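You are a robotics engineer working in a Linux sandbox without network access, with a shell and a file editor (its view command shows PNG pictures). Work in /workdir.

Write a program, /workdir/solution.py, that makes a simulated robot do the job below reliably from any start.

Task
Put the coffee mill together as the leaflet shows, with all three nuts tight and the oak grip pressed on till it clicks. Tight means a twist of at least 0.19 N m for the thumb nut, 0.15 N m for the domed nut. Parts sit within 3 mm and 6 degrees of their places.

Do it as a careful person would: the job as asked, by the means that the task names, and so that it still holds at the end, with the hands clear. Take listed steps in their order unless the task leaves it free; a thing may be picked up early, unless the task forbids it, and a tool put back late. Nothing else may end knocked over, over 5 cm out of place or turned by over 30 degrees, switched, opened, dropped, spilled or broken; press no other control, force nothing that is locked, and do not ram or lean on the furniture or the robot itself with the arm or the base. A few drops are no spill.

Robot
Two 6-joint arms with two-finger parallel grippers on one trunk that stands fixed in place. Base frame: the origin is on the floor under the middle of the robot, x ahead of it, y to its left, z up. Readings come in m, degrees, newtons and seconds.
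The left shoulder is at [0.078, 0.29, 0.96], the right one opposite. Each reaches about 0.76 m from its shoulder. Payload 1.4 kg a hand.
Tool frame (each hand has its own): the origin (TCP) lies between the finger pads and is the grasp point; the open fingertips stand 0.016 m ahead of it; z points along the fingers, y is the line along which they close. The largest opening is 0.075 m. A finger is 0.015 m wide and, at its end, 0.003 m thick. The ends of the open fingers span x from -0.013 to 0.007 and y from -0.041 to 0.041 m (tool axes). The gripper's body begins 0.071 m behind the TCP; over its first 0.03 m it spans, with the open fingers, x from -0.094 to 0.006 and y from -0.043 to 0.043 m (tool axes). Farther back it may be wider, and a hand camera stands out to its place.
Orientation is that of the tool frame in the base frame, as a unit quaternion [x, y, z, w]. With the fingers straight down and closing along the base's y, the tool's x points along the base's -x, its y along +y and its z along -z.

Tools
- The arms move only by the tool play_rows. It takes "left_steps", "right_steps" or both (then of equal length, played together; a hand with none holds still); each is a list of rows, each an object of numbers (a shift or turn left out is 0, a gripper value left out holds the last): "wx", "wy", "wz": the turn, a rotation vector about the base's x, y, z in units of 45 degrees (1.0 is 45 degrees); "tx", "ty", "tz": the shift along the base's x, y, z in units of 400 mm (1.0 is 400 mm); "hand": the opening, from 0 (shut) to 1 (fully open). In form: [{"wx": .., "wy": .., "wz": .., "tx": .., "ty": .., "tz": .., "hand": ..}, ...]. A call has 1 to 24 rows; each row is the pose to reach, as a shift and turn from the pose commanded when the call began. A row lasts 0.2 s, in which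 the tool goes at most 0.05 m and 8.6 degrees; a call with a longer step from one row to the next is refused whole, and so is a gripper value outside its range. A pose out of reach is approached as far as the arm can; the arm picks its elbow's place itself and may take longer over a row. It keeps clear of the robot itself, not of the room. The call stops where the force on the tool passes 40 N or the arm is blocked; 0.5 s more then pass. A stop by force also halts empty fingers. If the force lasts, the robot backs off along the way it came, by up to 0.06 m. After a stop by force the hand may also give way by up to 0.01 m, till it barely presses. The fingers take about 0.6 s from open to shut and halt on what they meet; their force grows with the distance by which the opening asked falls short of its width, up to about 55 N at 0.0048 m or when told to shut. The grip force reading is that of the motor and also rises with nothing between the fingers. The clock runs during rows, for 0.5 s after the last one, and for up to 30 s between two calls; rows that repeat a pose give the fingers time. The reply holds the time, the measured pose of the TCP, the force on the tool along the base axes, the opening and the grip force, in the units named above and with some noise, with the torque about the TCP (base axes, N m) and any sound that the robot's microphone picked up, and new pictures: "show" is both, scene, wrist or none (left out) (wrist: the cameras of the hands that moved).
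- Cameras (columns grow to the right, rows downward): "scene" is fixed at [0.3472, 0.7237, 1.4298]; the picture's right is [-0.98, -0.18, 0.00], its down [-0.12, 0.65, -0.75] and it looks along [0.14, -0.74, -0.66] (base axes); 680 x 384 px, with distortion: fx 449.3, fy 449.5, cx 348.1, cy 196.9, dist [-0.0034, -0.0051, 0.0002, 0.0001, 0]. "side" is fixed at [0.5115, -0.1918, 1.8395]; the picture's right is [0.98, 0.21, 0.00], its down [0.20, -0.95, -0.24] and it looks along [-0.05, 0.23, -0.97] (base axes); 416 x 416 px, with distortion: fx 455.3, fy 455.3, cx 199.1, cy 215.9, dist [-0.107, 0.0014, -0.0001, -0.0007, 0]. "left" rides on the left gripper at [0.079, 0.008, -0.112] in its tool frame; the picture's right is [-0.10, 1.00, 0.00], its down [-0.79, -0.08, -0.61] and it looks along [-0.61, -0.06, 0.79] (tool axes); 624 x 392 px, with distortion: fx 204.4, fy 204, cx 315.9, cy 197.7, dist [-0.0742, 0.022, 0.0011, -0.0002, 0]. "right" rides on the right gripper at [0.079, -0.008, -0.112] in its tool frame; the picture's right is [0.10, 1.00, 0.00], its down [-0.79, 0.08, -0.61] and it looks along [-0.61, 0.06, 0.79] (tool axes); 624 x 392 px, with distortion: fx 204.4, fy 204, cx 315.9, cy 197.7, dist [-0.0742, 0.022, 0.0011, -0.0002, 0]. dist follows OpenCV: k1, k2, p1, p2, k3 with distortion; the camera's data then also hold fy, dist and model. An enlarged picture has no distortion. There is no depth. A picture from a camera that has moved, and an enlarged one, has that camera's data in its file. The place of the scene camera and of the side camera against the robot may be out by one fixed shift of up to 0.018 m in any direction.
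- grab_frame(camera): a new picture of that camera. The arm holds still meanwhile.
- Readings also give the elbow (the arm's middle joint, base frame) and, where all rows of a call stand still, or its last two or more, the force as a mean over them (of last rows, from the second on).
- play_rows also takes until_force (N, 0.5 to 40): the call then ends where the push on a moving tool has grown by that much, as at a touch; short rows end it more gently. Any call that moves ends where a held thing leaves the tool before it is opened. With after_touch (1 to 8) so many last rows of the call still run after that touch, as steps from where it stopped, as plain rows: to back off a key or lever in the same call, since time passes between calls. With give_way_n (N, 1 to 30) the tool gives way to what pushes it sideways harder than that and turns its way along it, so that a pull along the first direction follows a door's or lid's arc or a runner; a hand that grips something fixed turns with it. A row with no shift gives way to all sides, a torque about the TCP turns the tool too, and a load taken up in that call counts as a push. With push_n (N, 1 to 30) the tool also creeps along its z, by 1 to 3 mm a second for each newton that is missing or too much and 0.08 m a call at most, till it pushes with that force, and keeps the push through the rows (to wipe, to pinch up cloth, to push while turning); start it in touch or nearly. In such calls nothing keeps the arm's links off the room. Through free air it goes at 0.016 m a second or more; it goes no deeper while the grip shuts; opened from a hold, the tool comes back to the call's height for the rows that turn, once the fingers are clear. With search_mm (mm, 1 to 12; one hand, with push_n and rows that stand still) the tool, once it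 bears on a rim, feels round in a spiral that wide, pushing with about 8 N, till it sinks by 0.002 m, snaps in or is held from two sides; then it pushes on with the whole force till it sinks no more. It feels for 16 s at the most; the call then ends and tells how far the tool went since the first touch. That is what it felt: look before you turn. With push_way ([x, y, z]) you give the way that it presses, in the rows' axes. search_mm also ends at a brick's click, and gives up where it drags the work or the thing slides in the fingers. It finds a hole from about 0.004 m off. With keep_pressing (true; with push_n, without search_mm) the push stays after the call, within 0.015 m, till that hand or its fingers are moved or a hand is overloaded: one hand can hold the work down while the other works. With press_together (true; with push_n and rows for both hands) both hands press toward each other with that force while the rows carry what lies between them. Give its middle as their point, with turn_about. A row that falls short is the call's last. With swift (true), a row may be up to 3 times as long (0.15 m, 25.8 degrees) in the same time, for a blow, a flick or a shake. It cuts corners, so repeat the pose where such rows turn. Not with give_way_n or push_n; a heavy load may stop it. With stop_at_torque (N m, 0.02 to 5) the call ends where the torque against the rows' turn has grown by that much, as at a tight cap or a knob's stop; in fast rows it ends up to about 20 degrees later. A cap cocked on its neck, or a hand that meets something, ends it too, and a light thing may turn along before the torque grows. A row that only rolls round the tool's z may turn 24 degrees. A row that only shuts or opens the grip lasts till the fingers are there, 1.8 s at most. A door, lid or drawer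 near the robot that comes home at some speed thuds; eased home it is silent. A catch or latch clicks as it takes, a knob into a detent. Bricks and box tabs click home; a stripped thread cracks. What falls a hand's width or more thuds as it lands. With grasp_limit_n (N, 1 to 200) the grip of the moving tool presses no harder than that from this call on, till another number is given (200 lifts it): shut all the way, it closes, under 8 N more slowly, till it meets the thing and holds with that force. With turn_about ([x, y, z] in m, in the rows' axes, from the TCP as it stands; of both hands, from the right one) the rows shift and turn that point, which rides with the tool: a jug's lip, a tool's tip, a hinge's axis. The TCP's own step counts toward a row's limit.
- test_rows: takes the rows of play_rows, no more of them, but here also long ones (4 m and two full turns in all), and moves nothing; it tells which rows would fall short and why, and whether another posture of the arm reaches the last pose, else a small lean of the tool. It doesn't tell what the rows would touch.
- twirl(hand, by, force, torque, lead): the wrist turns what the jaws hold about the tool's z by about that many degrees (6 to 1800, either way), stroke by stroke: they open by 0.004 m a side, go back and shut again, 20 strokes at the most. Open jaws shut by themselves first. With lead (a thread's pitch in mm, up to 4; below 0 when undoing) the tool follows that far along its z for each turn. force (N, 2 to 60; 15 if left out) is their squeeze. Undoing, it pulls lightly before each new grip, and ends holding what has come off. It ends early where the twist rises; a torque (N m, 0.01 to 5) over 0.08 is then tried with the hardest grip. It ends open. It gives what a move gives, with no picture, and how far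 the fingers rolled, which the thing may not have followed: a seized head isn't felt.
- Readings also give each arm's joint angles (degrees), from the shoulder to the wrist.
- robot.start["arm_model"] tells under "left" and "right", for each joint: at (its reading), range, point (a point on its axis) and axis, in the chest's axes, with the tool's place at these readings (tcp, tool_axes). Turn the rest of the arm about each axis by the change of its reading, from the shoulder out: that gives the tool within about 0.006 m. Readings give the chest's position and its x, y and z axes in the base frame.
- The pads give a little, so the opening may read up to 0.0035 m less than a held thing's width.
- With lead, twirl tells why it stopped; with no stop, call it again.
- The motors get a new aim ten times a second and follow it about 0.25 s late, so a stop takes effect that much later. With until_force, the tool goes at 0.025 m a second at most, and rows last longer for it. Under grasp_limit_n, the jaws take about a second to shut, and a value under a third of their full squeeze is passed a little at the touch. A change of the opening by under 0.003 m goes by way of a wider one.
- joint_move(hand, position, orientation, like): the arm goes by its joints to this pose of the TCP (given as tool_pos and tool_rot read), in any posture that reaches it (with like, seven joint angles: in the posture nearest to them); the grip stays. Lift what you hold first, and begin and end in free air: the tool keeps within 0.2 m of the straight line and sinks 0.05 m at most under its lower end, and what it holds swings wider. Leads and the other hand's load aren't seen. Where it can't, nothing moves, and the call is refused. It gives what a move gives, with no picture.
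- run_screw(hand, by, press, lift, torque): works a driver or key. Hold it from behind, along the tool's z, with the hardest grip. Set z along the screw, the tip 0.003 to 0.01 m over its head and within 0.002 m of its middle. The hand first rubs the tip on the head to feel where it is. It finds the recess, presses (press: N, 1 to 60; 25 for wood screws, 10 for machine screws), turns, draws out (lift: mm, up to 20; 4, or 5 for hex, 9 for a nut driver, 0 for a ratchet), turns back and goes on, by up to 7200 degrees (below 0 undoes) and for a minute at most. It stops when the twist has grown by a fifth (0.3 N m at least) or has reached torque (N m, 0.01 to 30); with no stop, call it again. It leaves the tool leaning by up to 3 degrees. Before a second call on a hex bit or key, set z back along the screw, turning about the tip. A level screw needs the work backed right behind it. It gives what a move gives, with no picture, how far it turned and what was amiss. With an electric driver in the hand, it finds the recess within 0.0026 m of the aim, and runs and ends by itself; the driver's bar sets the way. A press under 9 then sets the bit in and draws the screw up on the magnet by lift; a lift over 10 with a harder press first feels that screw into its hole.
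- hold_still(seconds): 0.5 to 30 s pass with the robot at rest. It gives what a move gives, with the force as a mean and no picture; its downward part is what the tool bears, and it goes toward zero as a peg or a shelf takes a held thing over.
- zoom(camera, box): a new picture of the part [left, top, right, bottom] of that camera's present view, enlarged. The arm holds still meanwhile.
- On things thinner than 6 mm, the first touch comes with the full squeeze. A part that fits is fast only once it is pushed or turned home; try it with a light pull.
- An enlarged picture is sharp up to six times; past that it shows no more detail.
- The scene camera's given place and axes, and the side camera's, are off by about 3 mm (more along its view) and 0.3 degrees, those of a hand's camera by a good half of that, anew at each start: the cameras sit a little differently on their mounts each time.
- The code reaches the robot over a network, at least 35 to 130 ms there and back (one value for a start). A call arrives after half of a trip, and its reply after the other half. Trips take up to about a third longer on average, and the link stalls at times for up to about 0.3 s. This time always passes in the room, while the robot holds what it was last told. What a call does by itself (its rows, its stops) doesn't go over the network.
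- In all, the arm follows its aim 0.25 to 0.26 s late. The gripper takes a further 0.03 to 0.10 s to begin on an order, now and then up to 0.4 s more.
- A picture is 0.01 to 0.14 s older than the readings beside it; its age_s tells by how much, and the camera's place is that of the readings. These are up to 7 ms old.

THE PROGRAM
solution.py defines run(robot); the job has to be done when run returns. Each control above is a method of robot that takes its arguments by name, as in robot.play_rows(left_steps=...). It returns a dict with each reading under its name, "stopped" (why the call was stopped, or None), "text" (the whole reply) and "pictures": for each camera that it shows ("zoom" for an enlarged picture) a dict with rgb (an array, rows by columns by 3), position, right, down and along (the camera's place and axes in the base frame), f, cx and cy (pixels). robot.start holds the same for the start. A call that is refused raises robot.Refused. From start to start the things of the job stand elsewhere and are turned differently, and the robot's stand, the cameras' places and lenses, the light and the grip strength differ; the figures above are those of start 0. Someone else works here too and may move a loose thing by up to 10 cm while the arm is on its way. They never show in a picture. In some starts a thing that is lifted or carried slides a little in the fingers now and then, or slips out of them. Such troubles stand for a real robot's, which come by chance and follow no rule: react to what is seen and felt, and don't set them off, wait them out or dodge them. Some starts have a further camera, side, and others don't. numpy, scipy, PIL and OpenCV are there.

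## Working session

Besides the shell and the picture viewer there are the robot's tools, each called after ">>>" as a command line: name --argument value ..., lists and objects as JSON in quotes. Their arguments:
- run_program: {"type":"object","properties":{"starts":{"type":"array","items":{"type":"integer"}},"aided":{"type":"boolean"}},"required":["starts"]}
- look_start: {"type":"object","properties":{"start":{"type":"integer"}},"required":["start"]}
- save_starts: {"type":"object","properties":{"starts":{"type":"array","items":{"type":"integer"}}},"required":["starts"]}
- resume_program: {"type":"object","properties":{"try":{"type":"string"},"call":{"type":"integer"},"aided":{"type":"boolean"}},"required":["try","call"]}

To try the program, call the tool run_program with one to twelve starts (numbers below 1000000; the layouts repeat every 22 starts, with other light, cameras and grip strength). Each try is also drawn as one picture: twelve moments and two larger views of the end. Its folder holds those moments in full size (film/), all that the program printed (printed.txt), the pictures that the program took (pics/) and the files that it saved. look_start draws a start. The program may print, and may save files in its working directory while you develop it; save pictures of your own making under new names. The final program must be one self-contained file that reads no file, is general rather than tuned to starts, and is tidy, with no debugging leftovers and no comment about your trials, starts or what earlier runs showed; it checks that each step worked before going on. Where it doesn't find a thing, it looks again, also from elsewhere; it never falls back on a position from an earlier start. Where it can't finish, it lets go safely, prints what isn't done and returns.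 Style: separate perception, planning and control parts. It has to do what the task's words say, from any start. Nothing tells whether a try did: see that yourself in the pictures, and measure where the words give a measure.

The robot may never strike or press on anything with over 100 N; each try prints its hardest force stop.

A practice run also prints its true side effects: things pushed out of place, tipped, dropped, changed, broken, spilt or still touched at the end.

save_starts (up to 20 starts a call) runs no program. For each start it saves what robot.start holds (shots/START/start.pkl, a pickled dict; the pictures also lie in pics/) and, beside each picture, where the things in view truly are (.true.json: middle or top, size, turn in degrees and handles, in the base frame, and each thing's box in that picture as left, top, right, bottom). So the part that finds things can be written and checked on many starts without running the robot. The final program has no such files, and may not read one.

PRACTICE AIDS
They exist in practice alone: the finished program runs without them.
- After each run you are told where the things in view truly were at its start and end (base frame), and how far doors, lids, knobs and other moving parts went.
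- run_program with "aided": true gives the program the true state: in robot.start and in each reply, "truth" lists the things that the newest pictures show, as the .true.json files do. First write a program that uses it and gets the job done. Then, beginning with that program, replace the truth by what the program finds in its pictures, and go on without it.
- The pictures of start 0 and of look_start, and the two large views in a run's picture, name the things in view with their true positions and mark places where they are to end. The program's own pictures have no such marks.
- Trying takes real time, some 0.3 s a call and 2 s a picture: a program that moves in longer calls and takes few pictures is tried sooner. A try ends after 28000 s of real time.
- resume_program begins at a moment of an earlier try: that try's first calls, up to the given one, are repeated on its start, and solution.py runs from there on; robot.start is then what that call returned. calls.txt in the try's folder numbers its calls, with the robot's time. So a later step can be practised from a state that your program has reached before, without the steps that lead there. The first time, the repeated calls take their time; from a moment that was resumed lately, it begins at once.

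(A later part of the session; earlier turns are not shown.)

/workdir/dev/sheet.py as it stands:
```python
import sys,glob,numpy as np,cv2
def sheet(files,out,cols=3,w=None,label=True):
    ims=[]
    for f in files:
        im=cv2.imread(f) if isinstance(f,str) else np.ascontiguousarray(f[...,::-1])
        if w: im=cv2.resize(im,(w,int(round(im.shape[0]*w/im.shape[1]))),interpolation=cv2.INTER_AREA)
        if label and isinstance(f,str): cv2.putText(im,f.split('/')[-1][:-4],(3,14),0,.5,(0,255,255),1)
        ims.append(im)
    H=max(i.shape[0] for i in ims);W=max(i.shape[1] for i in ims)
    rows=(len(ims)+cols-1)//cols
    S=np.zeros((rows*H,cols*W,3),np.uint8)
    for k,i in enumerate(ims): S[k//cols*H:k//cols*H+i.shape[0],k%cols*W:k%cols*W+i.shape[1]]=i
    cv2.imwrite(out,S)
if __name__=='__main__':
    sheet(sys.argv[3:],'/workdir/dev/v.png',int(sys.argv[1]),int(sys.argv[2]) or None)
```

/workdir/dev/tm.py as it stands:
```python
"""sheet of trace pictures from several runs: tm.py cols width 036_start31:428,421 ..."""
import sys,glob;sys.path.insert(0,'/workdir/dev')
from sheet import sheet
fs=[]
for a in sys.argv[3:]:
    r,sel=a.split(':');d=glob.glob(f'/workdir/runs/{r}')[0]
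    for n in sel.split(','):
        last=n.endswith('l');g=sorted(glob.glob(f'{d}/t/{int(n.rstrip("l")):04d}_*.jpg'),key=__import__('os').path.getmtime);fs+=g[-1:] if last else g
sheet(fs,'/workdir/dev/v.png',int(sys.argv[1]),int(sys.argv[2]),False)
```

View /workdir/dev/v.png

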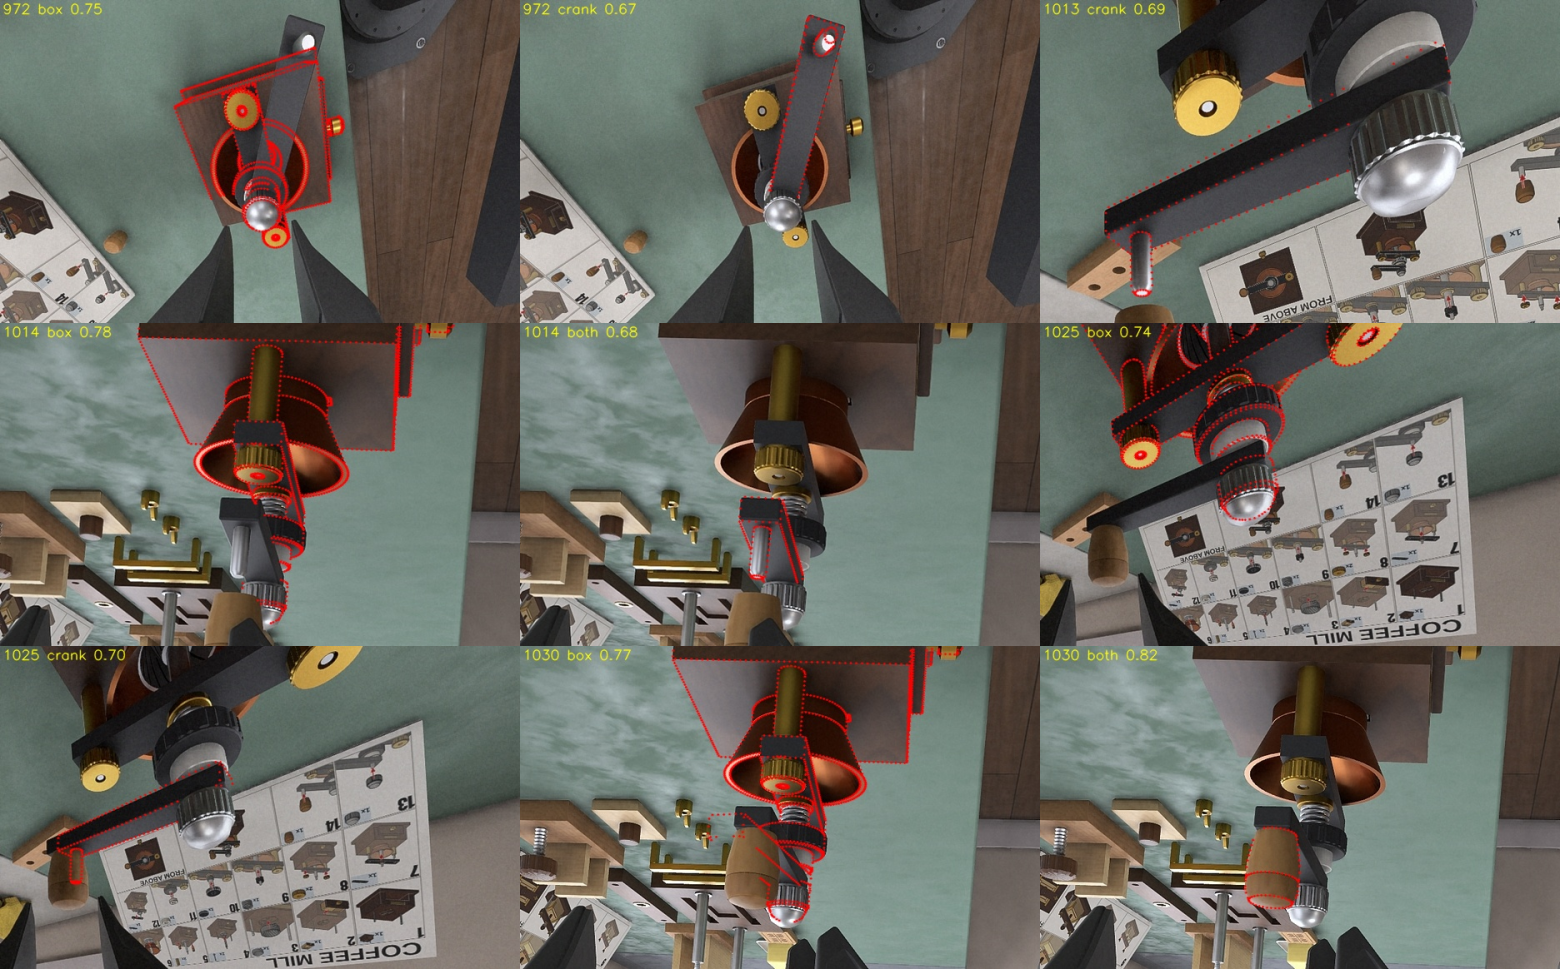

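```bash
cd /workdir; sed -n '/^1084 press/,/^1095 crank/p' runs/041_start162/log.txt | cut -c1-110| sed 's/  */ /g'; sed -n '/^1110 press/,/^1121 crank/p' runs/041_start170/log.txt | cut -c1-110| sed 's/  */ /g';  sed -n '/^1005 press/,/^1016 TRO/p' runs/041_start173/log.txt | cut -c1-110| sed 's/  */ /g'; python dev/tm.py 3 520 041_start162:1088l,1090l,1091l 041_start170:1114l,1116l,1117l 041_start173:1009l,1011l,1012l
```

```text
(no output)
```

View /workdir/dev/v.png

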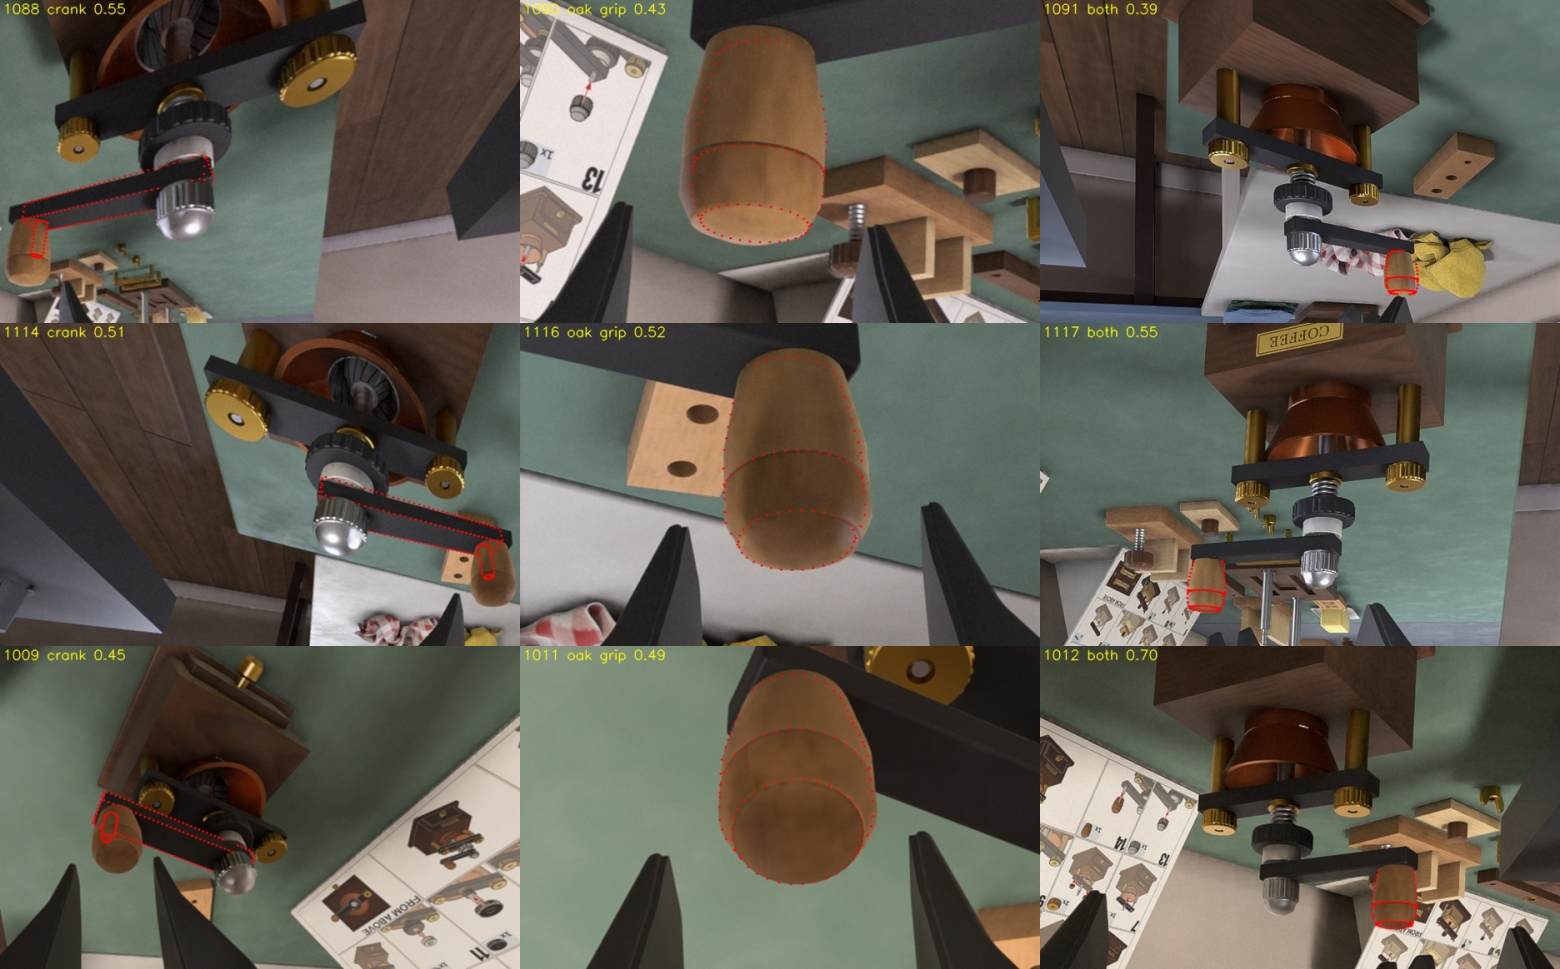

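```bash
cd /workdir; awk '$1+0>=1060 && $1+0<=1083' runs/041_start163/log.txt | cut -c1-130| sed 's/  */ /g' | head -50; grep "HOVER\|BRACE\|work place" runs/041_start163/log.txt;  echo ======; awk '$1+0>=1020 && $1+0<=1410' runs/041_start168/log.txt | grep -v "see box\|twist [-0-9.]* lag" | cut -c1-150| sed 's/  */ /g; s/: t[0-9]* short.* F / F /' | head -150
```

```text
1060 twist 0.10 lag -1.15 turned 9.00
1061 twist 0.14 lag -1.25 turned 12.00
1062 twist 0.13 lag -1.15 turned 15.00
1063 twist 0.13 lag -1.18 turned 18.00
1064 twist 0.14 lag -1.25 turned 21.00
1065 twist 0.20 lag -1.36 turned 24.00
1066 twist 0.18 lag -1.63 turned 25.50
1067 twist 0.17 lag -1.32 turned 28.50
1068 twist 0.15 lag -1.60 turned 31.50
1069 twist 0.25 lag -1.58 turned 34.50
1070 twist 0.24 lag -1.81 turned 36.00
1071 twist 0.28 lag -2.07 turned 37.50
1072 twist 0.32 lag -2.20 turned 39.00
1073 twist 0.33 lag -2.74 turned 40.50
1076 see box q0.66 n815 d [-0.1 -0.6 -0.1 -0. -0. -0. ]
1076 see domed nut q0.69 n70 d [-0.1 0. 0. 0. -0. -0. ]
1076 TIGHT 192.10
1078 travel: t1555 short [0. 0. 0. 0. 0. 0.] F [ 0. 1. -1.] open 0.0 
1082 see box q0.80 n832 d [ 2. 2.2 0.1 0.2 -0.2 -0.2]
1082 see crank q0.88 n111 d [-0.2 -0.1 -0.9 0.5 -0.7 0.4]
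1082 CHECKPOINT 1082 done 16 cpu 211 wall 3789
1082 TROUBLE no arm can turn the domed nut 
1082 CHECKPOINT 1082 done 16 cpu 211 wall 3789
1082 TROUBLE no arm can turn the domed nut 
1082 CHECKPOINT 1082 done 16 cpu 211 wall 3789
1082 TROUBLE no arm can turn the domed nut 
1082 CHECKPOINT 1082 done 16 cpu 211 wall 3789
1082 TROUBLE no arm can turn the domed nut 
1082 CHECKPOINT 1082 done 16 cpu 211 wall 3789
1082 TROUBLE no arm can turn the domed nut 
1082 CHECKPOINT 1082 done 16 cpu 211 wall 3789
1082 TROUBLE no arm can turn the domed nut 
1082 CHECKPOINT 1082 done 16 cpu 211 wall 3789
1082 TROUBLE no arm can turn the domed nut 
1082 CHECKPOINT 1082 done 16 cpu 211 wall 3789
1082 TROUBLE no arm can turn the domed nut 
1082 CHECKPOINT 1082 done 16 cpu 211 wall 3789
84 work place 5.59 left [0.4  0.12 0.74] -145.62 from [0.51 0.06 0.74] -85.62
107 work place 5.59 left [0.4  0.12 0.74] -145.62 from [0.51 0.06 0.74] -85.62
501 HOVER left [  78.84 -101.16]
648 HOVER left [ -15.62 -135.62]
943 HOVER left [  72.13 -127.87]
948 BRACE 0.16 [0.34 0.06 0.93] [ 0.6   0.76 -0.24] [ 0.6  -0.63 -0.49] [  72.13 -127.87]
======
1020 see both q0.70 n239 d [-0.1 0.1 0.8 -0.5 0.2 0. ]
1023 miss [ 1.25 -0.95 0.86 -0.07 -0.47 -0.06]
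1024 miss [ 0.21 -0.2 0.98 0.06 -0.26 0.14]
1025 gate -8.7 at [-0.54 0.11] F [ 0. -0. -1.] open 18.7 
1027 miss [-0.66 -0.09 0.17 -0.14 -0.08 0.12]
1028 miss [ 0.29 0.12 2.51 -0.1 -0.19 0.15]
1029 gate -5.6 at [-0.53 0.09] F [-0. 0. -1.] open 18.7 
1030 home -1.1 F [ 0. -0. -1.] open 18.7 
1034 see crank q0.85 n125 d [ 0.5 0. -0.4 -6.1 -3. -0.4]
1035 see both q0.76 n262 d [ 0.3 -0.6 0.3 -1.2 -0.2 -0.1]
1035 SEATED crank [-0.35 0.9 -0.08 7.92 -0.85 -0.45]
1035 CHECKPOINT 1035 done 15 cpu 185 wall 3531
1035 MOVE domed nut 1.18 left [0.31 0.1 0.74] lean 10.03
1036 travel F [-0. -0. -2.] open 74.5 
1037 travel F [ 0. -1. 1.] open 36.7 
1038 see domed nut q0.64 n74 d [-0.9 -0.3 -0.7 -0.8 -0.1 -0.3]
1038 colour 1.99
1040 see domed nut q0.65 n77 d [ 0.2 -0.2 0. -0.1 -0.2 0. ]
1040 colour 2.14
1041 off [ 1.66 -0.36 -0.01]
1042 grip F [-0. 0. -0.] open 24.6 
1043 lift F [-0. -0. -1.] open 24.2 
1044 see domed nut q0.68 n68 d [ 0.6 1.2 1.4 -0.4 -0.5 -0. ]
1045 travel F [-3. 0. -1.] open 24.2 
1047 see domed nut q0.75 n68 d [-0. 0.1 0.1 0.1 -0.1 0. ]
1048 travel F [ 1. -0. -1.] open 74.5 
1049 see both q0.59 n99 d [-1.1 0.2 0.4 -0.4 -0.3 0. ]
1052 miss [-3.64 1.16 -4.07 0.07 0.7 -0.09]
1053 miss [-0.2 -0.99 1.59 0.02 -0. -0.19]
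1054 miss [-0.09 -0.43 1.75 0.17 -0.11 -0.17]
1055 gate -5.7 at [-0.61 -0.73] F [1. 0. 2.] open 24.2 
1056 home 0.1 F [ 0. -1. 2.] open 24.2 
1060 see domed nut q0.77 n75 d [ 1. 1.6 0.1 -2.4 -1.5 -0. ]
1061 see both q0.67 n130 d [-1. 0.2 0.2 0.3 0.4 -0. ]
1061 SEATED domed nut [-0.91 -1.48 5.27 2.36 -0.08 -0.04]
1061 CHECKPOINT 1061 done 15 cpu 187 wall 3591
1061 HOVER left [ 80.69 -119.31]
1062 travel F [-1. 0. -1.] open 74.5 
1063 travel F [2. 0. 1.] open 36.3 
1066 see crank q0.81 n116 d [ 0.1 -0.5 -0.6 -0.1 -0.2 -0. ]
1066 BRACE 0.17 [0.35 0.11 0.93] [ 0.56 0.79 -0.24] [-0.78 0.4 -0.49] [ 80.69 -119.31]
1069 travel F [ 0. -0. -0.] open 0.0 
1073 braced F [1. 1. 0.] open 0.0 
1076 see domed nut q0.80 n75 d [ 0. 0.1 0.8 0. 0. -0. ]
1079 wound 202.0 twist -0.02 F [1. 0. 1.] open 23.8 
1082 see domed nut q0.43 n75 d [ 0.1 -0.1 -1.3 0. 0. -0. ]
1085 wound 200.7 twist 0.01 F [ 1. -0. 1.] open 24.6 
1088 see domed nut q0.72 n75 d [ 0.4 -0.2 -2.9 0. 0.1 -0. ]
1091 wound 197.9 twist 0.01 F [ 1. -0. 1.] open 23.8 
1094 see domed nut q0.79 n75 d [ 0.2 -0.1 -0.6 0. 0.1 -0. ]
1097 wound 197.2 twist 0.01 F [ 1. -0. 2.] open 24.6 
1100 see domed nut q0.80 n75 d [ 0. 0. -0.3 0. 0. -0. ]
1103 wound 196.9 twist 0.06 F [ 0. -0. -1.] open 23.8 
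1106 see domed nut q0.80 n76 d [ 0.1 0. -0.4 0. 0. -0. ]
1109 STOP F [-0. -0. -0.] open 23.8 stopped in row 11 (left hand): the torque grew by the a
1109 wound 196.5 twist -0.01 F [-0. -0. -0.] open 23.8 stopped in row 11 (left hand): the torque grew by the amount
1112 see domed nut q0.77 n74 d [ 0. -0. 0.1 0. 0. -0. ]
1131 see domed nut q0.82 n76 d [ 0. -0. -0.1 0. 0. -0. ]
1134 wound 196.6 twist 0.06 F [ 2. -0. 1.] open 24.2 
1137 see domed nut q0.78 n75 d [ 0. -0.1 -0.4 0. -0. 0. ]
1140 STOP F [ 0. -0. 1.] open 23.8 stopped in row 7 (left hand): the torque grew by the am
1140 wound 196.2 twist -0.04 F [ 0. -0. 1.] open 23.8 stopped in row 7 (left hand): the torque grew by the amount 
1143 see domed nut q0.81 n76 d [ 0.1 -0. -0.1 0. 0. -0. ]
1162 see domed nut q0.79 n76 d [ 0. -0. -0. 0. 0. -0.]
1165 STOP F [ 1. -1. 0.] open 24.6 stopped in row 7 (left hand): the torque grew by the am
1165 wound 196.1 twist -0.01 F [ 1. -1. 0.] open 24.6 stopped in row 7 (left hand): the torque grew by the amount 
1168 see domed nut q0.77 n75 d [-0. 0. -0.1 0. 0. -0. ]
1187 see domed nut q0.80 n76 d [ 0.1 -0. -0.2 0. 0. -0. ]
1190 wound 195.8 twist 0.01 F [ 1. -1. 1.] open 24.2 
1193 see domed nut q0.78 n76 d [ 0.1 -0. -0.3 0. 0. -0. ]
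1196 wound 195.5 twist 0.04 F [-0. -0. 0.] open 23.4 
1199 see domed nut q0.77 n68 d [-0.3 0.1 -0.9 -0. -0.1 0. ]
1202 STOP F [ 0. -0. 2.] open 24.6 stopped in row 7 (left hand): the torque grew by the am
1202 wound 194.6 twist -0.03 F [ 0. -0. 2.] open 24.6 stopped in row 7 (left hand): the torque grew by the amount 
1205 see domed nut q0.79 n68 d [-0. 0. -0.5 -0. -0. -0. ]
1224 see domed nut q0.79 n70 d [ 0.1 -0. 0.3 0. 0. -0. ]
1227 STOP F [2. 0. 1.] open 23.8 stopped in row 6 (left hand): the torque grew by the amoun
1227 wound 194.4 twist 0.01 F [2. 0. 1.] open 23.8 stopped in row 6 (left hand): the torque grew by the amount aske
1230 see domed nut q0.77 n69 d [ 0. 0. -0.3 0. -0. 0. ]
1249 see domed nut q0.78 n68 d [ 0.1 -0. 0.5 0. 0. -0. ]
1252 wound 194.6 twist 0.0 F [2. 0. 1.] open 23.4 
1255 see domed nut q0.81 n68 d [ 0.1 -0. -0.4 0. 0. -0. ]
1258 STOP F [1. 1. 1.] open 23.8 stopped in row 6 (left hand): the torque grew by the amoun
1258 wound 194.2 twist -0.03 F [1. 1. 1.] open 23.8 stopped in row 6 (left hand): the torque grew by the amount ask
1261 see domed nut q0.76 n68 d [ 0.1 -0. -0.3 0. 0. -0. ]
1280 see domed nut q0.73 n68 d [-0. -0. -0.2 0. -0. 0. ]
1283 STOP F [-0. 1. 0.] open 23.8 stopped in row 6 (left hand): the torque grew by the am
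1283 wound 193.7 twist 0.04 F [-0. 1. 0.] open 23.8 stopped in row 6 (left hand): the torque grew by the amount a
1286 see domed nut q0.74 n68 d [ 0.1 -0. -0. 0. 0. -0. ]
1305 see domed nut q0.79 n67 d [-0. 0. -0.1 0. 0. 0. ]
1308 STOP F [0. 0. 1.] open 23.8 stopped in row 6 (left hand): the torque grew by the amoun
1308 wound 193.6 twist -0.05 F [0. 0. 1.] open 23.8 stopped in row 6 (left hand): the torque grew by the amount ask
1311 see domed nut q0.77 n68 d [ 0. -0. -0.1 0. 0. -0. ]
1332 see domed nut q0.77 n66 d [-0. 0. 0. 0. 0. -0.]
1335 STOP F [ 1. -1. 1.] open 24.2 stopped in row 4 (left hand): the torque grew by the am
1335 wound 193.5 twist -0.04 F [ 1. -1. 1.] open 24.2 stopped in row 4 (left hand): the torque grew by the amount 
1338 see domed nut q0.79 n69 d [ 0. -0. 0. 0. 0. -0.]
1357 see domed nut q0.74 n67 d [-0.3 0.1 1.1 -0. -0. 0. ]
1360 wound 194.6 twist 0.03 F [ 0. 0. -0.] open 24.2 
1363 see domed nut q0.73 n67 d [ 0.4 -0.2 -0.7 0. 0.1 -0. ]
1366 STOP F [-2. 0. -0.] open 24.2 stopped in row 17 (left hand): the torque grew by the amount 
1366 wound 193.9 twist -0.03 F [-2. 0. -0.] open 24.2 stopped in row 17 (left hand): the torque grew by the amount
1369 see domed nut q0.83 n68 d [-0. -0. -0.1 0. 0. -0. ]
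1388 see domed nut q0.78 n70 d [-0.2 0.1 0.2 0. -0. 0. ]
1391 wound 194.0 twist 0.01 F [1. 0. 0.] open 23.8 
1394 see domed nut q0.65 n74 d [ 0.4 -0.1 1.6 0. 0.1 -0. ]
1397 wound 195.6 twist 0.01 F [ 0. -0. 0.] open 23.4 
1400 see domed nut q0.74 n74 d [-0.4 0. -0.4 -0. -0.1 0. ]
1403 wound 195.2 twist 0.02 F [1. 0. 0.] open 23.4 
1405 TROUBLE the domed nut does not get tight 
1405 CHECKPOINT 1405 done 15 cpu 203 wall 5387
1405 CHECKPOINT 1405 done 15 cpu 203 wall 5387
1405 HOVER left [ 80.45 -119.55]
1406 STOP F [ 2. -0. -0.] open 0.0 
1406 travel F [ 2. -0. -0.] open 0.0 
1407 travel F [-0. -0. 0.] open 0.0 
1409 travel F [-1. -0. -0.] open 35.5 
```

```bash
cd /workdir; cat src/g_plan.py
```

```text
from f_detect import *


# ======================================================================================
# Planning
# ======================================================================================

SPARE = 12 * MM
NEVER = np.inf
PARK = (-35, -5, 88, 82, 0, 0)


@cache
def hand_skin(opening_mm):
    parts = [*gripper(Pose(), opening_mm * MM), Body(CAMERA, Pose())]
    return np.concatenate([body.pose(body.shape.skin) for body in parts])


class Relief:
    """How high things stand over each cell of the table, widened by a tight and by a loose margin."""

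    def __init__(self, scene, bodies):
        self.heights = raise_heights(scene.strange.copy(), bodies)
        self.tight, self.loose = cv2.dilate(self.heights, disc(1)), cv2.dilate(self.heights, disc(5))

    def room(self, points):
        """The least height of the points above the tight relief, and above what the loose one adds to the table."""
        cells = FLOOR.index(points)
        loose = self.loose[cells]
        return (points[:, 2] - self.tight[cells]).min(), np.where(loose > TABLE + MM, points[:, 2] - loose, 1).min()

    def heightened(self, rise):
        """The same with everything on the table taller by the rise."""
        other = copy(self)
        other.tight, other.loose = (heights + rise * (heights > TABLE + MM) for heights in (self.tight, self.loose))
        return other

    def hides(self, point, eye):
        ray = np.linspace(point, eye, 30)
        return (ray[:, 2] < self.heights[FLOOR.index(ray)]).any()


def limbs(arm, q):
    """Points along the underside of the forearm and the wrist."""
    _, points, axes = arm.model.chain(q + arm.calibration.bend(q))
    line = np.concatenate([np.linspace(points[2], points[3], 16), np.linspace(points[3], points[4], 6)])
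    return arm.calibration.foot(np.concatenate([line + k * axes[2] - 0.045 * UP for k in (-0.035, -0.012, 0.012, 0.035)]))


def figure(arm, q, opening_mm):
    """Points over an arm's hand, and along the middle of its links."""
    joints = arm.model.chain(q)[1][1:5]
    return KDTree(arm.calibration.tool(q)(hand_skin(opening_mm)[::2])), KDTree(np.linspace(joints[:-1], joints[1:], 12).reshape(-1, 3))


def apart(one, other):
    """Whether two such figures keep clear of each other."""
    return not any(a.count_neighbors(b, least) for (a, b), least in zip(product(one, other), (0.025, 0.065, 0.065, 0.115)))


def posture(arm, tool):
    """The joints for a tool pose and the cost of that posture."""
    q = arm.calibration.joints(tool)
    if q is None:
        return None, NEVER
    margin = np.minimum(q - arm.model.low, arm.model.high - q).min() / DEG
    if margin < 2.5 or q[2] < 19 * DEG:
        return None, NEVER
    return q, 0.4 * np.exp(-margin / 4) + max(0.0, 1 - q[2] / (55 * DEG)) ** 2 * 4 + 0.03 * q[5] ** 2


def rate(arm, tool, opening, relief, shifts=()):
    """The cost of having the hand at a pose, from which it must also reach by the shifts."""
    q, cost = posture(arm, tool)
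    for shift in shifts:
        if cost < NEVER:
            cost += 0.5 * posture(arm, tool.moved(shift))[1]
    if cost == NEVER:
        return NEVER
    hand = tool(hand_skin(round(opening / MM)))
    tight, loose = relief.room(np.r_[hand, limbs(arm, q)])
    if tight < MM or any(relief.room(hand + shift)[0] < MM for shift in shifts if shift[2] > 0):
        return NEVER
    return cost + 0.8 * np.clip(1 - loose / (8 * MM), 0, 1)


def standoff(body, tool):
    """The shift back along the fingers that takes them clear above a body."""
    rise = body.pose(body.shape.corners)[:, 2].max() - tool([0, 0, 0.017])[2] + 0.018
    return -tool.R[:, 2] * np.clip(rise / max(-tool.R[2, 2], 0.5), 0.04, 0.1)


def clasps(thing):
    """Rough grasps across a thing that is off its foot, with the fingers closing level where it is narrowest."""
    grasps, azimuths = [], np.arange(0, 180, 3)
    skin = thing.pose(thing.shape.skin) / MM
    for middle, depth in product(thing.pose(thing.kind.middles) / MM if thing.kind.upset(thing.pose) else (), (8, 1)):
        low = max(middle[2] - depth, TABLE / MM + 2.5)
        turned = [(skin[skin[:, 2] > low] - middle) @ rot_z(azimuth * DEG) for azimuth in azimuths]
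        spans = np.array([np.percentile(np.r_[0, points[np.abs(points[:, 0]) < 8, 1]], (0, 100)) for points in turned])
        widths = np.ptp(spans, axis=1)
        for k in [widths.argmin()] if thing.kind.turns > 2 else range(widths.argmin() % 10, len(azimuths), 10):
            if widths[k] < widths.min() + 1 < 62:
                x, y, _ = middle + spans[k].mean() * heading((azimuths[k] + 90) * DEG)
                grasps += pinches((x, y, low), widths[k], azimuths[k] + np.array(ALONG), (-40, -20, 0, 20, 40, 50), cost=0.8 - depth / 20)
    return [Grasp(thing.pose.inv() @ grasp.tool, grasp.width, grasp.cost, rough=True) for grasp in grasps]


def lifted(arm, q, level, skin):
    """Joints on the way from q until the skin lies above the level: straight up, then by shoulder and elbow."""
    path, tool = [q], arm.calibration.tool(q)
    straight = True
    while arm.calibration.tool(path[-1])(skin)[:, 2].min() < level and len(path) < 40:
        higher = posture(arm, tool.moved(UP * 0.015 * len(path)))[0] if straight else None
        straight = higher is not None and higher[2] > 32 * DEG
        rearing = np.clip(np.array([-15, 70]) * DEG - path[-1][1:3], -2.5 * DEG, 1.5 * DEG)
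        path.append(higher if straight else path[-1] + np.r_[0, rearing, 0, 0, 0])
    return path


def route(arm, goal, opening, relief, load, least):
    """Joints on a low way that takes the hand, and the load's points in its frame, clear over everything."""
    skin = hand_skin(round(opening / MM))
    skin = skin if load is None else np.r_[skin, load]
    for level in TABLE + np.arange(least, 0.34, 0.03):
        up, down = lifted(arm, arm.q, level, skin), lifted(arm, goal, level, skin)
        across = arm.between(up[-1], down[-1], 0.012)
        for i, q in enumerate(across):
            tight, loose = relief.room(np.r_[arm.calibration.tool(q)(skin), limbs(arm, q)])
            if min(tight, loose) < (0.014 if 0 < i < len(across) - 2 else 0.006):
                break
        else:
            return up[:0:-2][::-1] + down[:0:-2] + [goal]
    raise Trouble("the arm finds no free way")


def turning(foot, azimuth):
    """The tool's pose round a nut with its foot there."""
    return Pose(foot + 0.0195 * UP, tool_turn(azimuth))


def azimuth_of(tool):
    return np.arctan2(*-tool.R[1::-1, 0])


def longest_run(flags):
    """The slice of the longest unbroken row of true flags."""
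    runs = ndimage.find_objects(ndimage.label(flags)[0])
    return max((run for run, in runs), key=lambda run: run.stop - run.start, default=slice(0, 0))


class Move:
    """An arm takes a thing by a grasp at one of its like poses and brings it to an end pose.

    With a grasp of no width, it draws the thing there under a fingertip."""

    def __init__(self, cost=NEVER, arm=None, thing=None, grasp=None, start=None, end=None):
        self.cost, self.arm, self.thing, self.grasp, self.start, self.end = cost, arm, thing, grasp, start, end


def cheapest(moves):
    return min((move for move in moves if move.cost < NEVER), key=lambda move: move.cost, default=Move())


class Planner:
    """Chooses arms, grasps and places."""

    LANE, TAKEN = 1, 2
    DRAWER_OUT, DRAWER_IN = Pose([0, -0.1855, LEDGE * MM]), Pose([0, -0.102, LEDGE * MM])

    def __init__(self, scene, arms):
        self.scene, self.arms = scene, arms
        self.shunned, self.site = [], None
        self.reserved = np.zeros(FLOOR.shape, np.uint8)

    def relief(self, *left_out):
        return Relief(self.scene, self.scene.without(*left_out))

    def fixed(self):
        """The things that cannot be put aside."""
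        return [thing for thing in self.scene.things if thing in self.scene.mill or thing.kind in (RACK, SPINDLE)]

    def box_site(self):
        return self.site or self.scene.box.pose

    def seat_of(self, thing):
        return next(seat for seat in SEATS if seat.kind is thing.kind and seat not in self.scene.seated)

    def later(self, thing, crowded):
        """The relief when a thing's turn comes, with or without the loose parts that are still there then."""
        turn = max(k for k, seat in enumerate(SEATS) if seat.kind is thing.kind)
        fitted = [seat for seat in SEATS[:turn] if seat.kind is not thing.kind]
        mill = [Body(BOX.shape, self.box_site())] + [Body(seat.kind.shape, self.box_site() @ seat.pose) for seat in fitted]
        left = [other for other in self.scene.loose() if other is not thing and all(other.kind is not seat.kind for seat in fitted)]
        return Relief(self.scene, mill + [other for other in left if crowded or other.kind in (RACK, SPINDLE)])

    def dislike(self, arm, tool):
        """How often an arm has failed near this pose."""
        return sum(other is arm and norm(tool.p - pose.p) < within and np.abs(tool.R - pose.R).max() < 0.2
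                   for other, pose, within in self.shunned)

    def shun(self, arm, tool, within=0.02):
        self.shunned.append((arm, tool, within))

    def taking(self, arm, thing, grasp, pose, relief):
        """The best of the like poses at which to take or leave a thing that stands at the pose."""
        moves, most_slant = [], 0.3 if thing.kind is HOPPER or thing.kind.turns == Kind.ROUND and not grasp.rough else 0.55
        for like in thing.kind.alike(pose):
            tool = like @ grasp.tool
            slant = max(abs(tool.R[2, 1]) - (0.55 if thing.kind is HOPPER else 0.13), 0)
            if tool.R[2, 2] < -0.4 and slant < most_slant:
                shifts = standoff(Body(thing.shape, pose), tool), 0.03 * UP
                cost = rate(arm, tool, grasp.width + SPARE, relief, shifts) + 1.2 * (1 + tool.R[2, 2]) + 4 * slant
                if cost < NEVER:
                    blind = relief.hides(pose(thing.shape.centre), tool(arm.calibration.given_mount.p) + shifts[0] / 2)
                    moves.append(Move(cost + grasp.cost + blind + self.dislike(arm, tool), arm, thing, grasp, like))
        return cheapest(moves)

    def takings(self, thing, relief):
        if any(0.007 < other.pose.p[2] - thing.pose.p[2] < 0.03 and norm((other.centre - thing.centre)[:2]) < thing.shape.radius
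               for other in self.scene.loose() if other.shape.radius < 0.025 > thing.shape.radius - 0.01):
            return []
        grasps = thing.kind.grasps + clasps(thing)
        if thing.pose(thing.shape.corners)[:, 2].min() > TABLE + 0.02:
            grasps += [Grasp(grasp.tool.moved(4 * MM * thing.pose.R[2]), grasp.width, grasp.cost + 1, rough=True) for grasp in grasps]
        moves = [self.taking(arm, thing, grasp, thing.pose, relief) for grasp in grasps for arm in self.arms]
        return sorted((move for move in moves if move.cost < NEVER), key=lambda move: move.cost)

    def places(self, seat, box):
        """The upright like poses of a seat. The crank goes on as the spindle's square stands."""
        if seat.kind is CRANK and SEATS[2] in self.scene.seated:
            return SPINDLE.alike(box @ seat.pose @ upright((0, 0, 0), (self.scene.box.pose.inv() @ self.scene.first(SPINDLE).pose).yaw))
        return seat.kind.alike(box @ seat.pose)[:seat.kind.turns]

    def seating(self, arm, grasp, seat, relief, box):
        """The best of the like poses at which to leave a part in its seat."""
        if seat.kind is DRAWER:
            tool = box @ self.DRAWER_IN @ grasp.tool
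            out = box.R @ (self.DRAWER_OUT.p - self.DRAWER_IN.p)
            cost = rate(arm, tool, grasp.width + 8 * MM, relief, [-0.05 * tool.R[:, 2], out + 0.03 * UP])
            if cost < NEVER:
                cost += rate(arm, tool.moved(out), grasp.width, relief) / 2 + 3 * (1 + tool.R[2, 2]) + self.dislike(arm, tool)
            return Move(cost, arm, grasp=grasp, end=box @ self.DRAWER_IN)
        moves = []
        for like in self.places(seat, box):
            tool = like.moved((seat.rest - seat.pose.p[2]) * UP) @ grasp.tool
            if tool.R[2, 2] > -0.4:
                continue
            rise = (seat.over + 0.014 - seat.rest) * UP
            cost = rate(arm, tool, grasp.width + 8 * MM, relief, [rise, standoff(Body(seat.kind.shape, like), tool)])
            moves.append(Move(2 * cost + 3 * (1 + tool.R[2, 2]) + self.dislike(arm, tool), arm, grasp=grasp, end=like))
        return cheapest(moves)

    def seatings(self, seat, relief, box=None):
        moves = [self.seating(arm, grasp, seat, relief, box or self.scene.box.pose)
                 for arm in self.arms for grasp in seat.kind.grasps if not grasp.rough]
        return sorted((move for move in moves if move.cost < NEVER), key=lambda move: move.cost)

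    def direct(self, thing, pose, seatings, relief):
        """The best move that brings a thing from the pose into its seat without putting it down."""
        best = Move()
        for seating in seatings:
            if seating.cost >= best.cost:
                break
            move = self.taking(seating.arm, thing, seating.grasp, pose, relief)
            move.cost, move.end = move.cost + seating.cost, seating.end
            best = cheapest([best, move])
        return best

    def space(self, relief, reserved=0):
        """How far each cell lies from anything that stands on the table, from its edge, or from reserved cells."""
        free = self.scene.top & (relief.heights < TABLE + MM) & (reserved == 0)
        return cv2.distanceTransform(free.astype(np.uint8), cv2.DIST_L2, 5) * FLOOR.cell

    def spots(self, thing, rests, relief, reserved, toward):
        """Free places on the table for a thing, the handiest first: the poses that it may have at each."""
        space = self.space(relief, reserved)
        edge = cv2.distanceTransform(self.scene.top.astype(np.uint8), cv2.DIST_L2, 5) * FLOOR.cell
        half = np.ptp(rests[-1](thing.shape.corners), axis=0)[:2] / 2
        rows, columns = np.mgrid[:FLOOR.shape[0]:8, :FLOOR.shape[1]:8].reshape(2, -1)
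        places, gap = FLOOR.place(rows, columns), space[rows, columns] - half.min()
        away = np.linalg.norm(places - toward.model.base[:2], axis=1)
        liking = (np.abs(away - 0.36) / 0.1 + np.linalg.norm(places - thing.pose.p[:2], axis=1) / 0.25
                  + np.exp(-(gap - half.max() + half.min()) / 0.03) + 3 * np.exp(-(edge[rows, columns] - half.min()) / 0.04))
        chosen = []
        for i in np.argsort(liking):
            if gap[i] < 0.012 or places[i, 0] < 0.2 or any(norm(places[i] - other) < 0.04 for other in chosen):
                continue
            poses = [upright([*places[i], TABLE], yaw) @ rest for rest in rests
                     for yaw in np.arange(0, 2 * np.pi / (1 if rest.tilt else thing.kind.turns) - 1e-6, np.pi / 6)]
            poses = [pose for pose in poses if space[FLOOR.index(pose(thing.shape.skin[::3]))].min() > 0.01]
            if poses:
                chosen.append(places[i])
< truncated lines 294-358 >
...urn [(hold - (edge + 0.007) * unit(shift), 0)] + [(hold, 1)] * (thing.kind not in HOLDS)

    def raking(self, thing, relief):
        """The best stroke by which a fingertip, pressed on a thing, draws it to a handier place."""
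        top = thing.pose(thing.shape.skin)[:, 2].max()
        holds = thing.pose(np.array(HOLDS[thing.kind]) * MM) if thing.kind in HOLDS else [[*thing.centre[:2], top]]
        tips = np.array([(x, y, 0.016) for x in (-0.007, 0.0055) for y in (-0.003, 0.003)])
        best, strokes = Move(), self.strokes(thing, relief)
        for (relief, risk), arm, hold in product(((relief.heightened(0.01), 0), (relief.heightened(0.003), 0.7)), self.arms, np.array(holds)):
            inward = (arm.model.base - hold) * [1, 1, 0]
            out = np.arctan2(*-inward[1::-1])
            for cost, shift in self.handiest(thing, strokes, inward):
                for (point, dislike), aside, lean, roll in product(self.bearings(thing, hold, shift), (0, -12, 12, -24, 24),
                                                                   range(30, 73, 4), (-100, -75, 75, 100)):
                    total = cost + dislike + risk + (lean + abs(aside)) * DEG + 3 * norm(inward)
                    if total < best.cost:
                        R = tool_turn(out + aside * DEG, lean * DEG) @ rot_z(roll * DEG)
                        tool = Pose(point - R @ tips[(tips @ R[2]).argmin()], R)
                        total += self.dislike(arm, tool) + rate(arm, tool, 0, relief, [0.025 * UP, 0.003 * heading(out)]) / 2
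                        if total < best.cost and all(rate(arm, tool.moved(share * shift), 0, relief) < NEVER for share in (1, 0.5)):
                            best = Move(total, arm, thing, Grasp(thing.pose.inv() @ tool, 0), thing.pose, thing.pose.moved(shift))
        return best

    def shifting(self, thing, relief, reserved=0):
        """The best move that carries a thing to a handier place."""
        takings = self.takings(thing, relief)
        moves = (self.staging(thing, takings, relief, reserved, drop) for drop in (0.002, 0.008)[:1 + thing.kind.upset(thing.pose)])
        return next((move for move in moves if move.arm), Move())

    def setting_down(self, arm):
        """The best way to be rid of what an arm holds: on a free place, or else where it was taken."""
        held, relief = Move(0, arm, arm.load, Grasp(arm.hold.inv(), arm.opening + MM, rough=True)), self.relief(arm.load)
        back = self.taking(arm, arm.load, held.grasp, arm.origin.moved(2 * MM * UP), relief)
        back.end = back.start
        moves = (self.staging(arm.load, [held], relief, drop=drop) if drop else back for drop in (0.002, 0.008, None, 0.02))
        return next((move for move in moves if move.arm), Move())

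    def trace(self, move):
        """The cells that the hand needs low over the table to start a move, and that a drawn thing passes."""
        cells = np.zeros(FLOOR.shape, np.uint8)
        for pose in (move.start, move.end) if move.grasp.width == 0 else (move.start,):
            points = (pose @ move.grasp.tool)(hand_skin(round((move.grasp.width + SPARE) / MM)))
            cells[FLOOR.index(points[points[:, 2] < TABLE + 0.052])] = self.TAKEN
            FLOOR.paint(cells, np.r_[move.start(move.thing.shape.corners), pose(move.thing.shape.corners)], self.TAKEN)
        return cv2.dilate(cells, disc(4))

    def next_move(self, seat):
        """The move that brings a part nearer to this seat, and whether it ends there."""
        things = self.scene.loose(seat.kind)
        seatings = self.seatings(seat, self.relief(*things))
        if not seatings:
            raise Trouble(f"no arm reaches the place of the {seat.kind.name}")
        reliefs = [self.relief(thing) for thing in things]
        move = cheapest(self.direct(thing, thing.pose, seatings, relief) for thing, relief in zip(things, reliefs))
        if move.cost > seatings[0].cost + (NEVER if move.arm and seat.kind is SPINDLE else 2.5):
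            other = cheapest(self.shifting(thing, relief) for thing, relief in zip(things, reliefs))
            if other.cost + 1.5 < move.cost:
                return other, False
        return move, True

    def lookout(self, arm, busy):
        """Joints from which an arm's camera sees the mill from the side, clear of the busy arm."""
        mill = self.scene.box.pose.p
        taken = np.linspace(busy.model.base, mill, 10)
        best = NEVER, None
        for azimuth in range(PARK[0], 51, 5):
            wrist = arm.model.chain(arm.station([azimuth, *PARK[1:]]))[1][4] - 0.04 * UP
            facing = np.arctan2(*(mill - wrist)[1::-1])
            apart = np.linalg.norm((taken - wrist)[:, :2], axis=1)
            for aside in range(-30, 31, 15):
                q, cost = posture(arm, Pose(wrist, tool_turn(facing + aside * DEG, 48 * DEG)) @ Pose(arm.model.TOOL))
                cost += abs(aside) / 60 + abs(apart[-1] - 0.48) / 0.05 + max(0.0, 0.33 - apart.min()) / 0.01
                best = min(best, (cost, q), key=lambda option: option[0])
        return best[1]

    def lift_off(self, thing):
        """The shifts that raise a thing from the table, and first draw it out if it lies under the chest."""
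        skin = thing.pose(thing.shape.skin)
        short = CHEST.shape.corners[:, 0].max() + 0.012 - skin[:, 0].min()
        if short < 0:
            return [0.03 * UP]
        taken = Relief(self.scene, self.scene.without(thing)).heights > np.maximum(self.scene.strange, TABLE + MM)
        space = cv2.distanceTransform((~taken).astype(np.uint8), cv2.DIST_L2, 5) * FLOOR.cell
        shifts = [heading(a) * short / np.cos(a) + 0.003 * UP for a in np.arange(-70, 71, 10) * DEG]
        shift = max(shifts, key=lambda shift: min(space[FLOOR.index(skin + shift)].min(), 0.01) - 0.03 * norm(shift))
        return [0.003 * UP, shift, shift + 0.03 * UP]

    def pushing(self, box, relief, way=0.05):
        """The best way to push the drawer home with shut fingers."""
        home = box @ SEATS[0].pose
        out = box.R @ [0, -way, 0]
        return cheapest(Move(rate(arm, home @ push.tool, 0, relief, [out, out + 0.05 * UP]) + 2 * (1 + push.tool.R[2, 2]), arm, grasp=push)
                        for arm in self.arms for push in DRAWER_PUSHES)

    def stroke(self, nut, relief):
        """The arm and the widest range of azimuths through which it can turn a nut at this pose."""
        options = []
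        for arm in self.arms:
            azimuths = np.arctan2(*(nut.p - arm.model.base)[1::-1]) + np.arange(100, -101, -10) * DEG
            free = [rate(arm, turning(nut.p, azimuth), 0.034, relief, [0.002 * UP]) < 3 for azimuth in azimuths]
            options.append((arm, azimuths[longest_run(free)]))
        return max(options, key=lambda option: len(option[1]))

    @staticmethod
    def over_nut(arm, nut, azimuths):
        """The tool's pose clear above a nut, at the azimuth that suits the arm best."""
        tools = [turning(nut.pose.p + (2 * nut.shape.centre[2] + 0.006) * UP, azimuth) for azimuth in azimuths]
        return min(tools, key=lambda tool: posture(arm, tool)[1])

    def bracing(self, arm, turner, azimuths):
        """Where an arm's shut fingers bar the crank's way, and the azimuths that this leaves to the hand on the domed nut."""
        box, crank = self.scene.box.pose, self.scene.first(CRANK)
        relief, posts = self.relief(crank), []
        home = np.arctan2(*(arm.model.base - box.p)[1::-1])
        for way, aside, lean, roll in np.array([*product(range(-60, 61, 20), (-40, -20, 0, 20, 40), (40, 52, 64, 76), (-90, -60, 0, 60, 90))]) * DEG:
            tips = box([0, 0, SHOULDER * MM - 0.004]) + 0.072 * heading(home + way)
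            tool = Pose(tips, tool_turn(home + way + np.pi + aside, lean) @ rot_z(roll)) @ Pose([0, 0, -0.016])
            cost = rate(arm, tool, 0, relief, [-0.06 * tool.R[:, 2]]) + 2 * self.dislike(arm, tool)
            posts.append(Move(cost + 0.5 * abs(aside) + 0.5 * np.cos(lean) + (way + aside) ** 2, arm, end=tool))
        swept = [figure(turner, turner.calibration.joints(turning(box([0, 0, SPINDLE_TIP * MM - 0.01]), azimuth)), 36) for azimuth in azimuths]
        best, left = Move(), []
        for post in sorted(posts, key=lambda post: post.cost):
            if post.cost >= best.cost:
                break
            q, back = (arm.calibration.joints(post.end.moved(-way * post.end.R[:, 2])) for way in (0, 0.06))
            points = np.r_[post.end(hand_skin(0)[::3]), limbs(arm, q)]
            low = crank.pose.local(points[points[:, 2] < box.p[2] + 0.23])
            if np.linalg.norm(low[:, :2] - np.clip(low[:, :2], 0, [0.097, 0]), axis=1).min() < 0.02:
                continue
            holder = figure(arm, q, 0)
            run = longest_run([apart(holder, other) for other in swept])
            post.cost += (len(azimuths) - len(azimuths[run])) / 5
            if len(azimuths[run]) > 7 and post.cost < best.cost and all(
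                    apart(figure(arm, passed, 0), swept[(run.start + run.stop) // 2]) for passed in arm.between(arm.q, back, 0.05)):
                best, left = post, azimuths[run]
        return best, left

    def dragging(self, goal, others):
        """The best grasp by which to slide the box to the goal from among other things."""
        box, moves = self.scene.box, []
        bare = Relief(self.scene, [thing for thing in self.scene.things if thing.kind in (RACK, SPINDLE)])
        relief = Relief(self.scene, others + [Body(STUD_PAIR, box.pose)])
        step = box.pose.step_to(goal)
        for arm in self.arms:
            for grasp in BOX.grasps:
                move = self.taking(arm, box, grasp, box.pose, relief)
                for share in (0.25, 0.5, 0.75, 1.0):
                    if move.cost < NEVER:
                        tool = box.pose.nudged(step * share) @ grasp.tool
                        move.cost += rate(arm, tool, grasp.width + SPARE, bare, [-0.04 * tool.R[:, 2]]) / 4
                move.end = goal
                moves.append(move)
        return cheapest(moves)

    def slide(self, goal):
        """The poses that the box passes on its way to the goal."""
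        start = self.scene.box.pose
        step = start.step_to(goal)
        return [start.nudged(step * share) for share in np.linspace(0, 1, 2 + int(abs(step[5]) / 0.2 + norm(step[:3]) / 0.03))]

    def swept(self, goal, grid=FLOOR):
        """The cells that the box takes on its way to the goal, and the lane that its drawer then needs."""
        cells, poses = np.zeros(grid.shape, np.uint8), self.slide(goal)
        for k, pose in enumerate(poses):
            margin = 0.079 + 0.012 * (k > 0 and norm(poses[0].step_to(goal)) > 0.01)
            grid.paint(cells, pose([(x, y, 0) for x in (-margin, margin) for y in (-margin, margin)]), self.TAKEN)
        grid.paint(cells, goal([(x, y, 0) for x in (-0.062, 0.062) for y in (-0.225, 0)]), self.LANE)
        return cells

    def passes(self, goal, points):
        """Whether the box gets to the goal, and its drawer into it, clear of the points."""
        gaps = [np.abs(pose.local(points)[:, :2]).max(1).min() for pose in self.slide(goal)]
        lane = np.abs(goal.local(points)[:, :2] - [0, -0.11]) < [0.066, 0.12]
        return min(gaps) > min(gaps[0] - MM, 0.095) and not lane.all(1).any()

    def in_the_way(self, cells, grid=FLOOR):
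        return [thing for thing in self.scene.loose() if cells[grid.index(thing.pose(thing.shape.skin[::3]))].any()]

    def workable(self, goal):
        """The cost of fitting the drawer and turning the nuts with the box at the goal."""
        fixed = [thing for thing in self.scene.loose() if thing.kind is RACK] + [Body(BOX.shape, goal)]
        relief = Relief(self.scene, fixed)
        cost = cheapest(self.seatings(SEATS[0], relief, goal)).cost + self.pushing(goal, relief).cost
        if cost < NEVER:
            relief = Relief(self.scene, fixed + [Body(SPINDLE.shape, goal @ SEATS[2].pose)])
            for seat in SEATS:
                if seat.kind in (NUT, DOME):
                    span = len(self.stroke(goal @ seat.pose.moved(0.008 * UP), relief)[1])
                    cost += NEVER if span < 11 else (21 - span) / 15
        return cost

    def clearing(self, goal):
        """The cost of getting the drawer out of the box's way to the goal."""
        cells, drawers = self.swept(goal) & self.TAKEN, self.scene.loose(DRAWER)
        if not drawers or drawers[0] not in self.in_the_way(cells):
            return 0.0
        self.site, relief = goal, self.relief(*drawers)
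        move = self.shifting(drawers[0], relief, cells)
        self.site = None
        return min(move.cost, 20) / 5

    def work_place(self):
        """The move that slides the box to where the arms can work on it, past as few parts as may be."""
        scene, start = self.scene, self.scene.box.pose
        coarse = Grid(FLOOR.low, FLOOR.high, 4 * FLOOR.cell)
        high = (Relief(scene, scene.loose(RACK)).heights > TABLE + MM).astype(np.uint8)
        held = np.pad(FLOOR.place(*np.nonzero(high - cv2.erode(high, disc(1)))), ((0, 0), (0, 1)), constant_values=TABLE)
        off = ~scene.top[::4, ::4]
        bases = np.array([arm.model.base[:2] for arm in self.arms])
        places = [start.p[:2]] + [(x, y) for x in np.arange(0.26, 0.47, 0.02) for y in np.arange(-0.36, 0.37, 0.03)]
        options = []
        for place in places:
            near, far = np.sort(np.linalg.norm(bases - place, axis=1))
            if 0.29 < near < 0.4 and far < 0.68:
                for turn in np.arange(-180, 180, 15) * DEG:
                    goal = upright([*place, TABLE], start.yaw + turn)
                    cells = self.swept(goal, coarse)
                    foot = coarse.index(goal([(x, y, 0) for x in (-0.07, 0, 0.07) for y in (-0.07, 0, 0.07)]))
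                    if not off[foot].any() and off[cells == self.TAKEN].mean() < 0.12 and self.passes(goal, held):
                        cost = (0.5 * len(self.in_the_way(cells, coarse)) + 0.5 * abs(turn) + 3 * norm(goal.p - start.p)
                                + 6 * max(0.0, far - 0.5) + 12 * max(0.0, near - 0.36))
                        options.append((cost, goal))
        moves = []
        for cost, goal in sorted(options, key=lambda option: option[0]):
            if cost > cheapest(moves).cost + 0.5 or len(moves) > 14:
                break
            cost += self.workable(goal)
            if cost < cheapest(moves).cost + 1.5:
                move = self.dragging(goal, self.fixed()[1:]) if norm(start.step_to(goal)) > 0.01 else Move(-0.5, end=goal)
                move.cost += cost
                if move.cost < NEVER:
                    moves.append(move)
        best = Move()
        for move in sorted(moves, key=lambda move: move.cost):
            if move.cost + 0.5 < best.cost:
                move.cost += self.clearing(move.end)
                best = cheapest([best, move])
        return best
```

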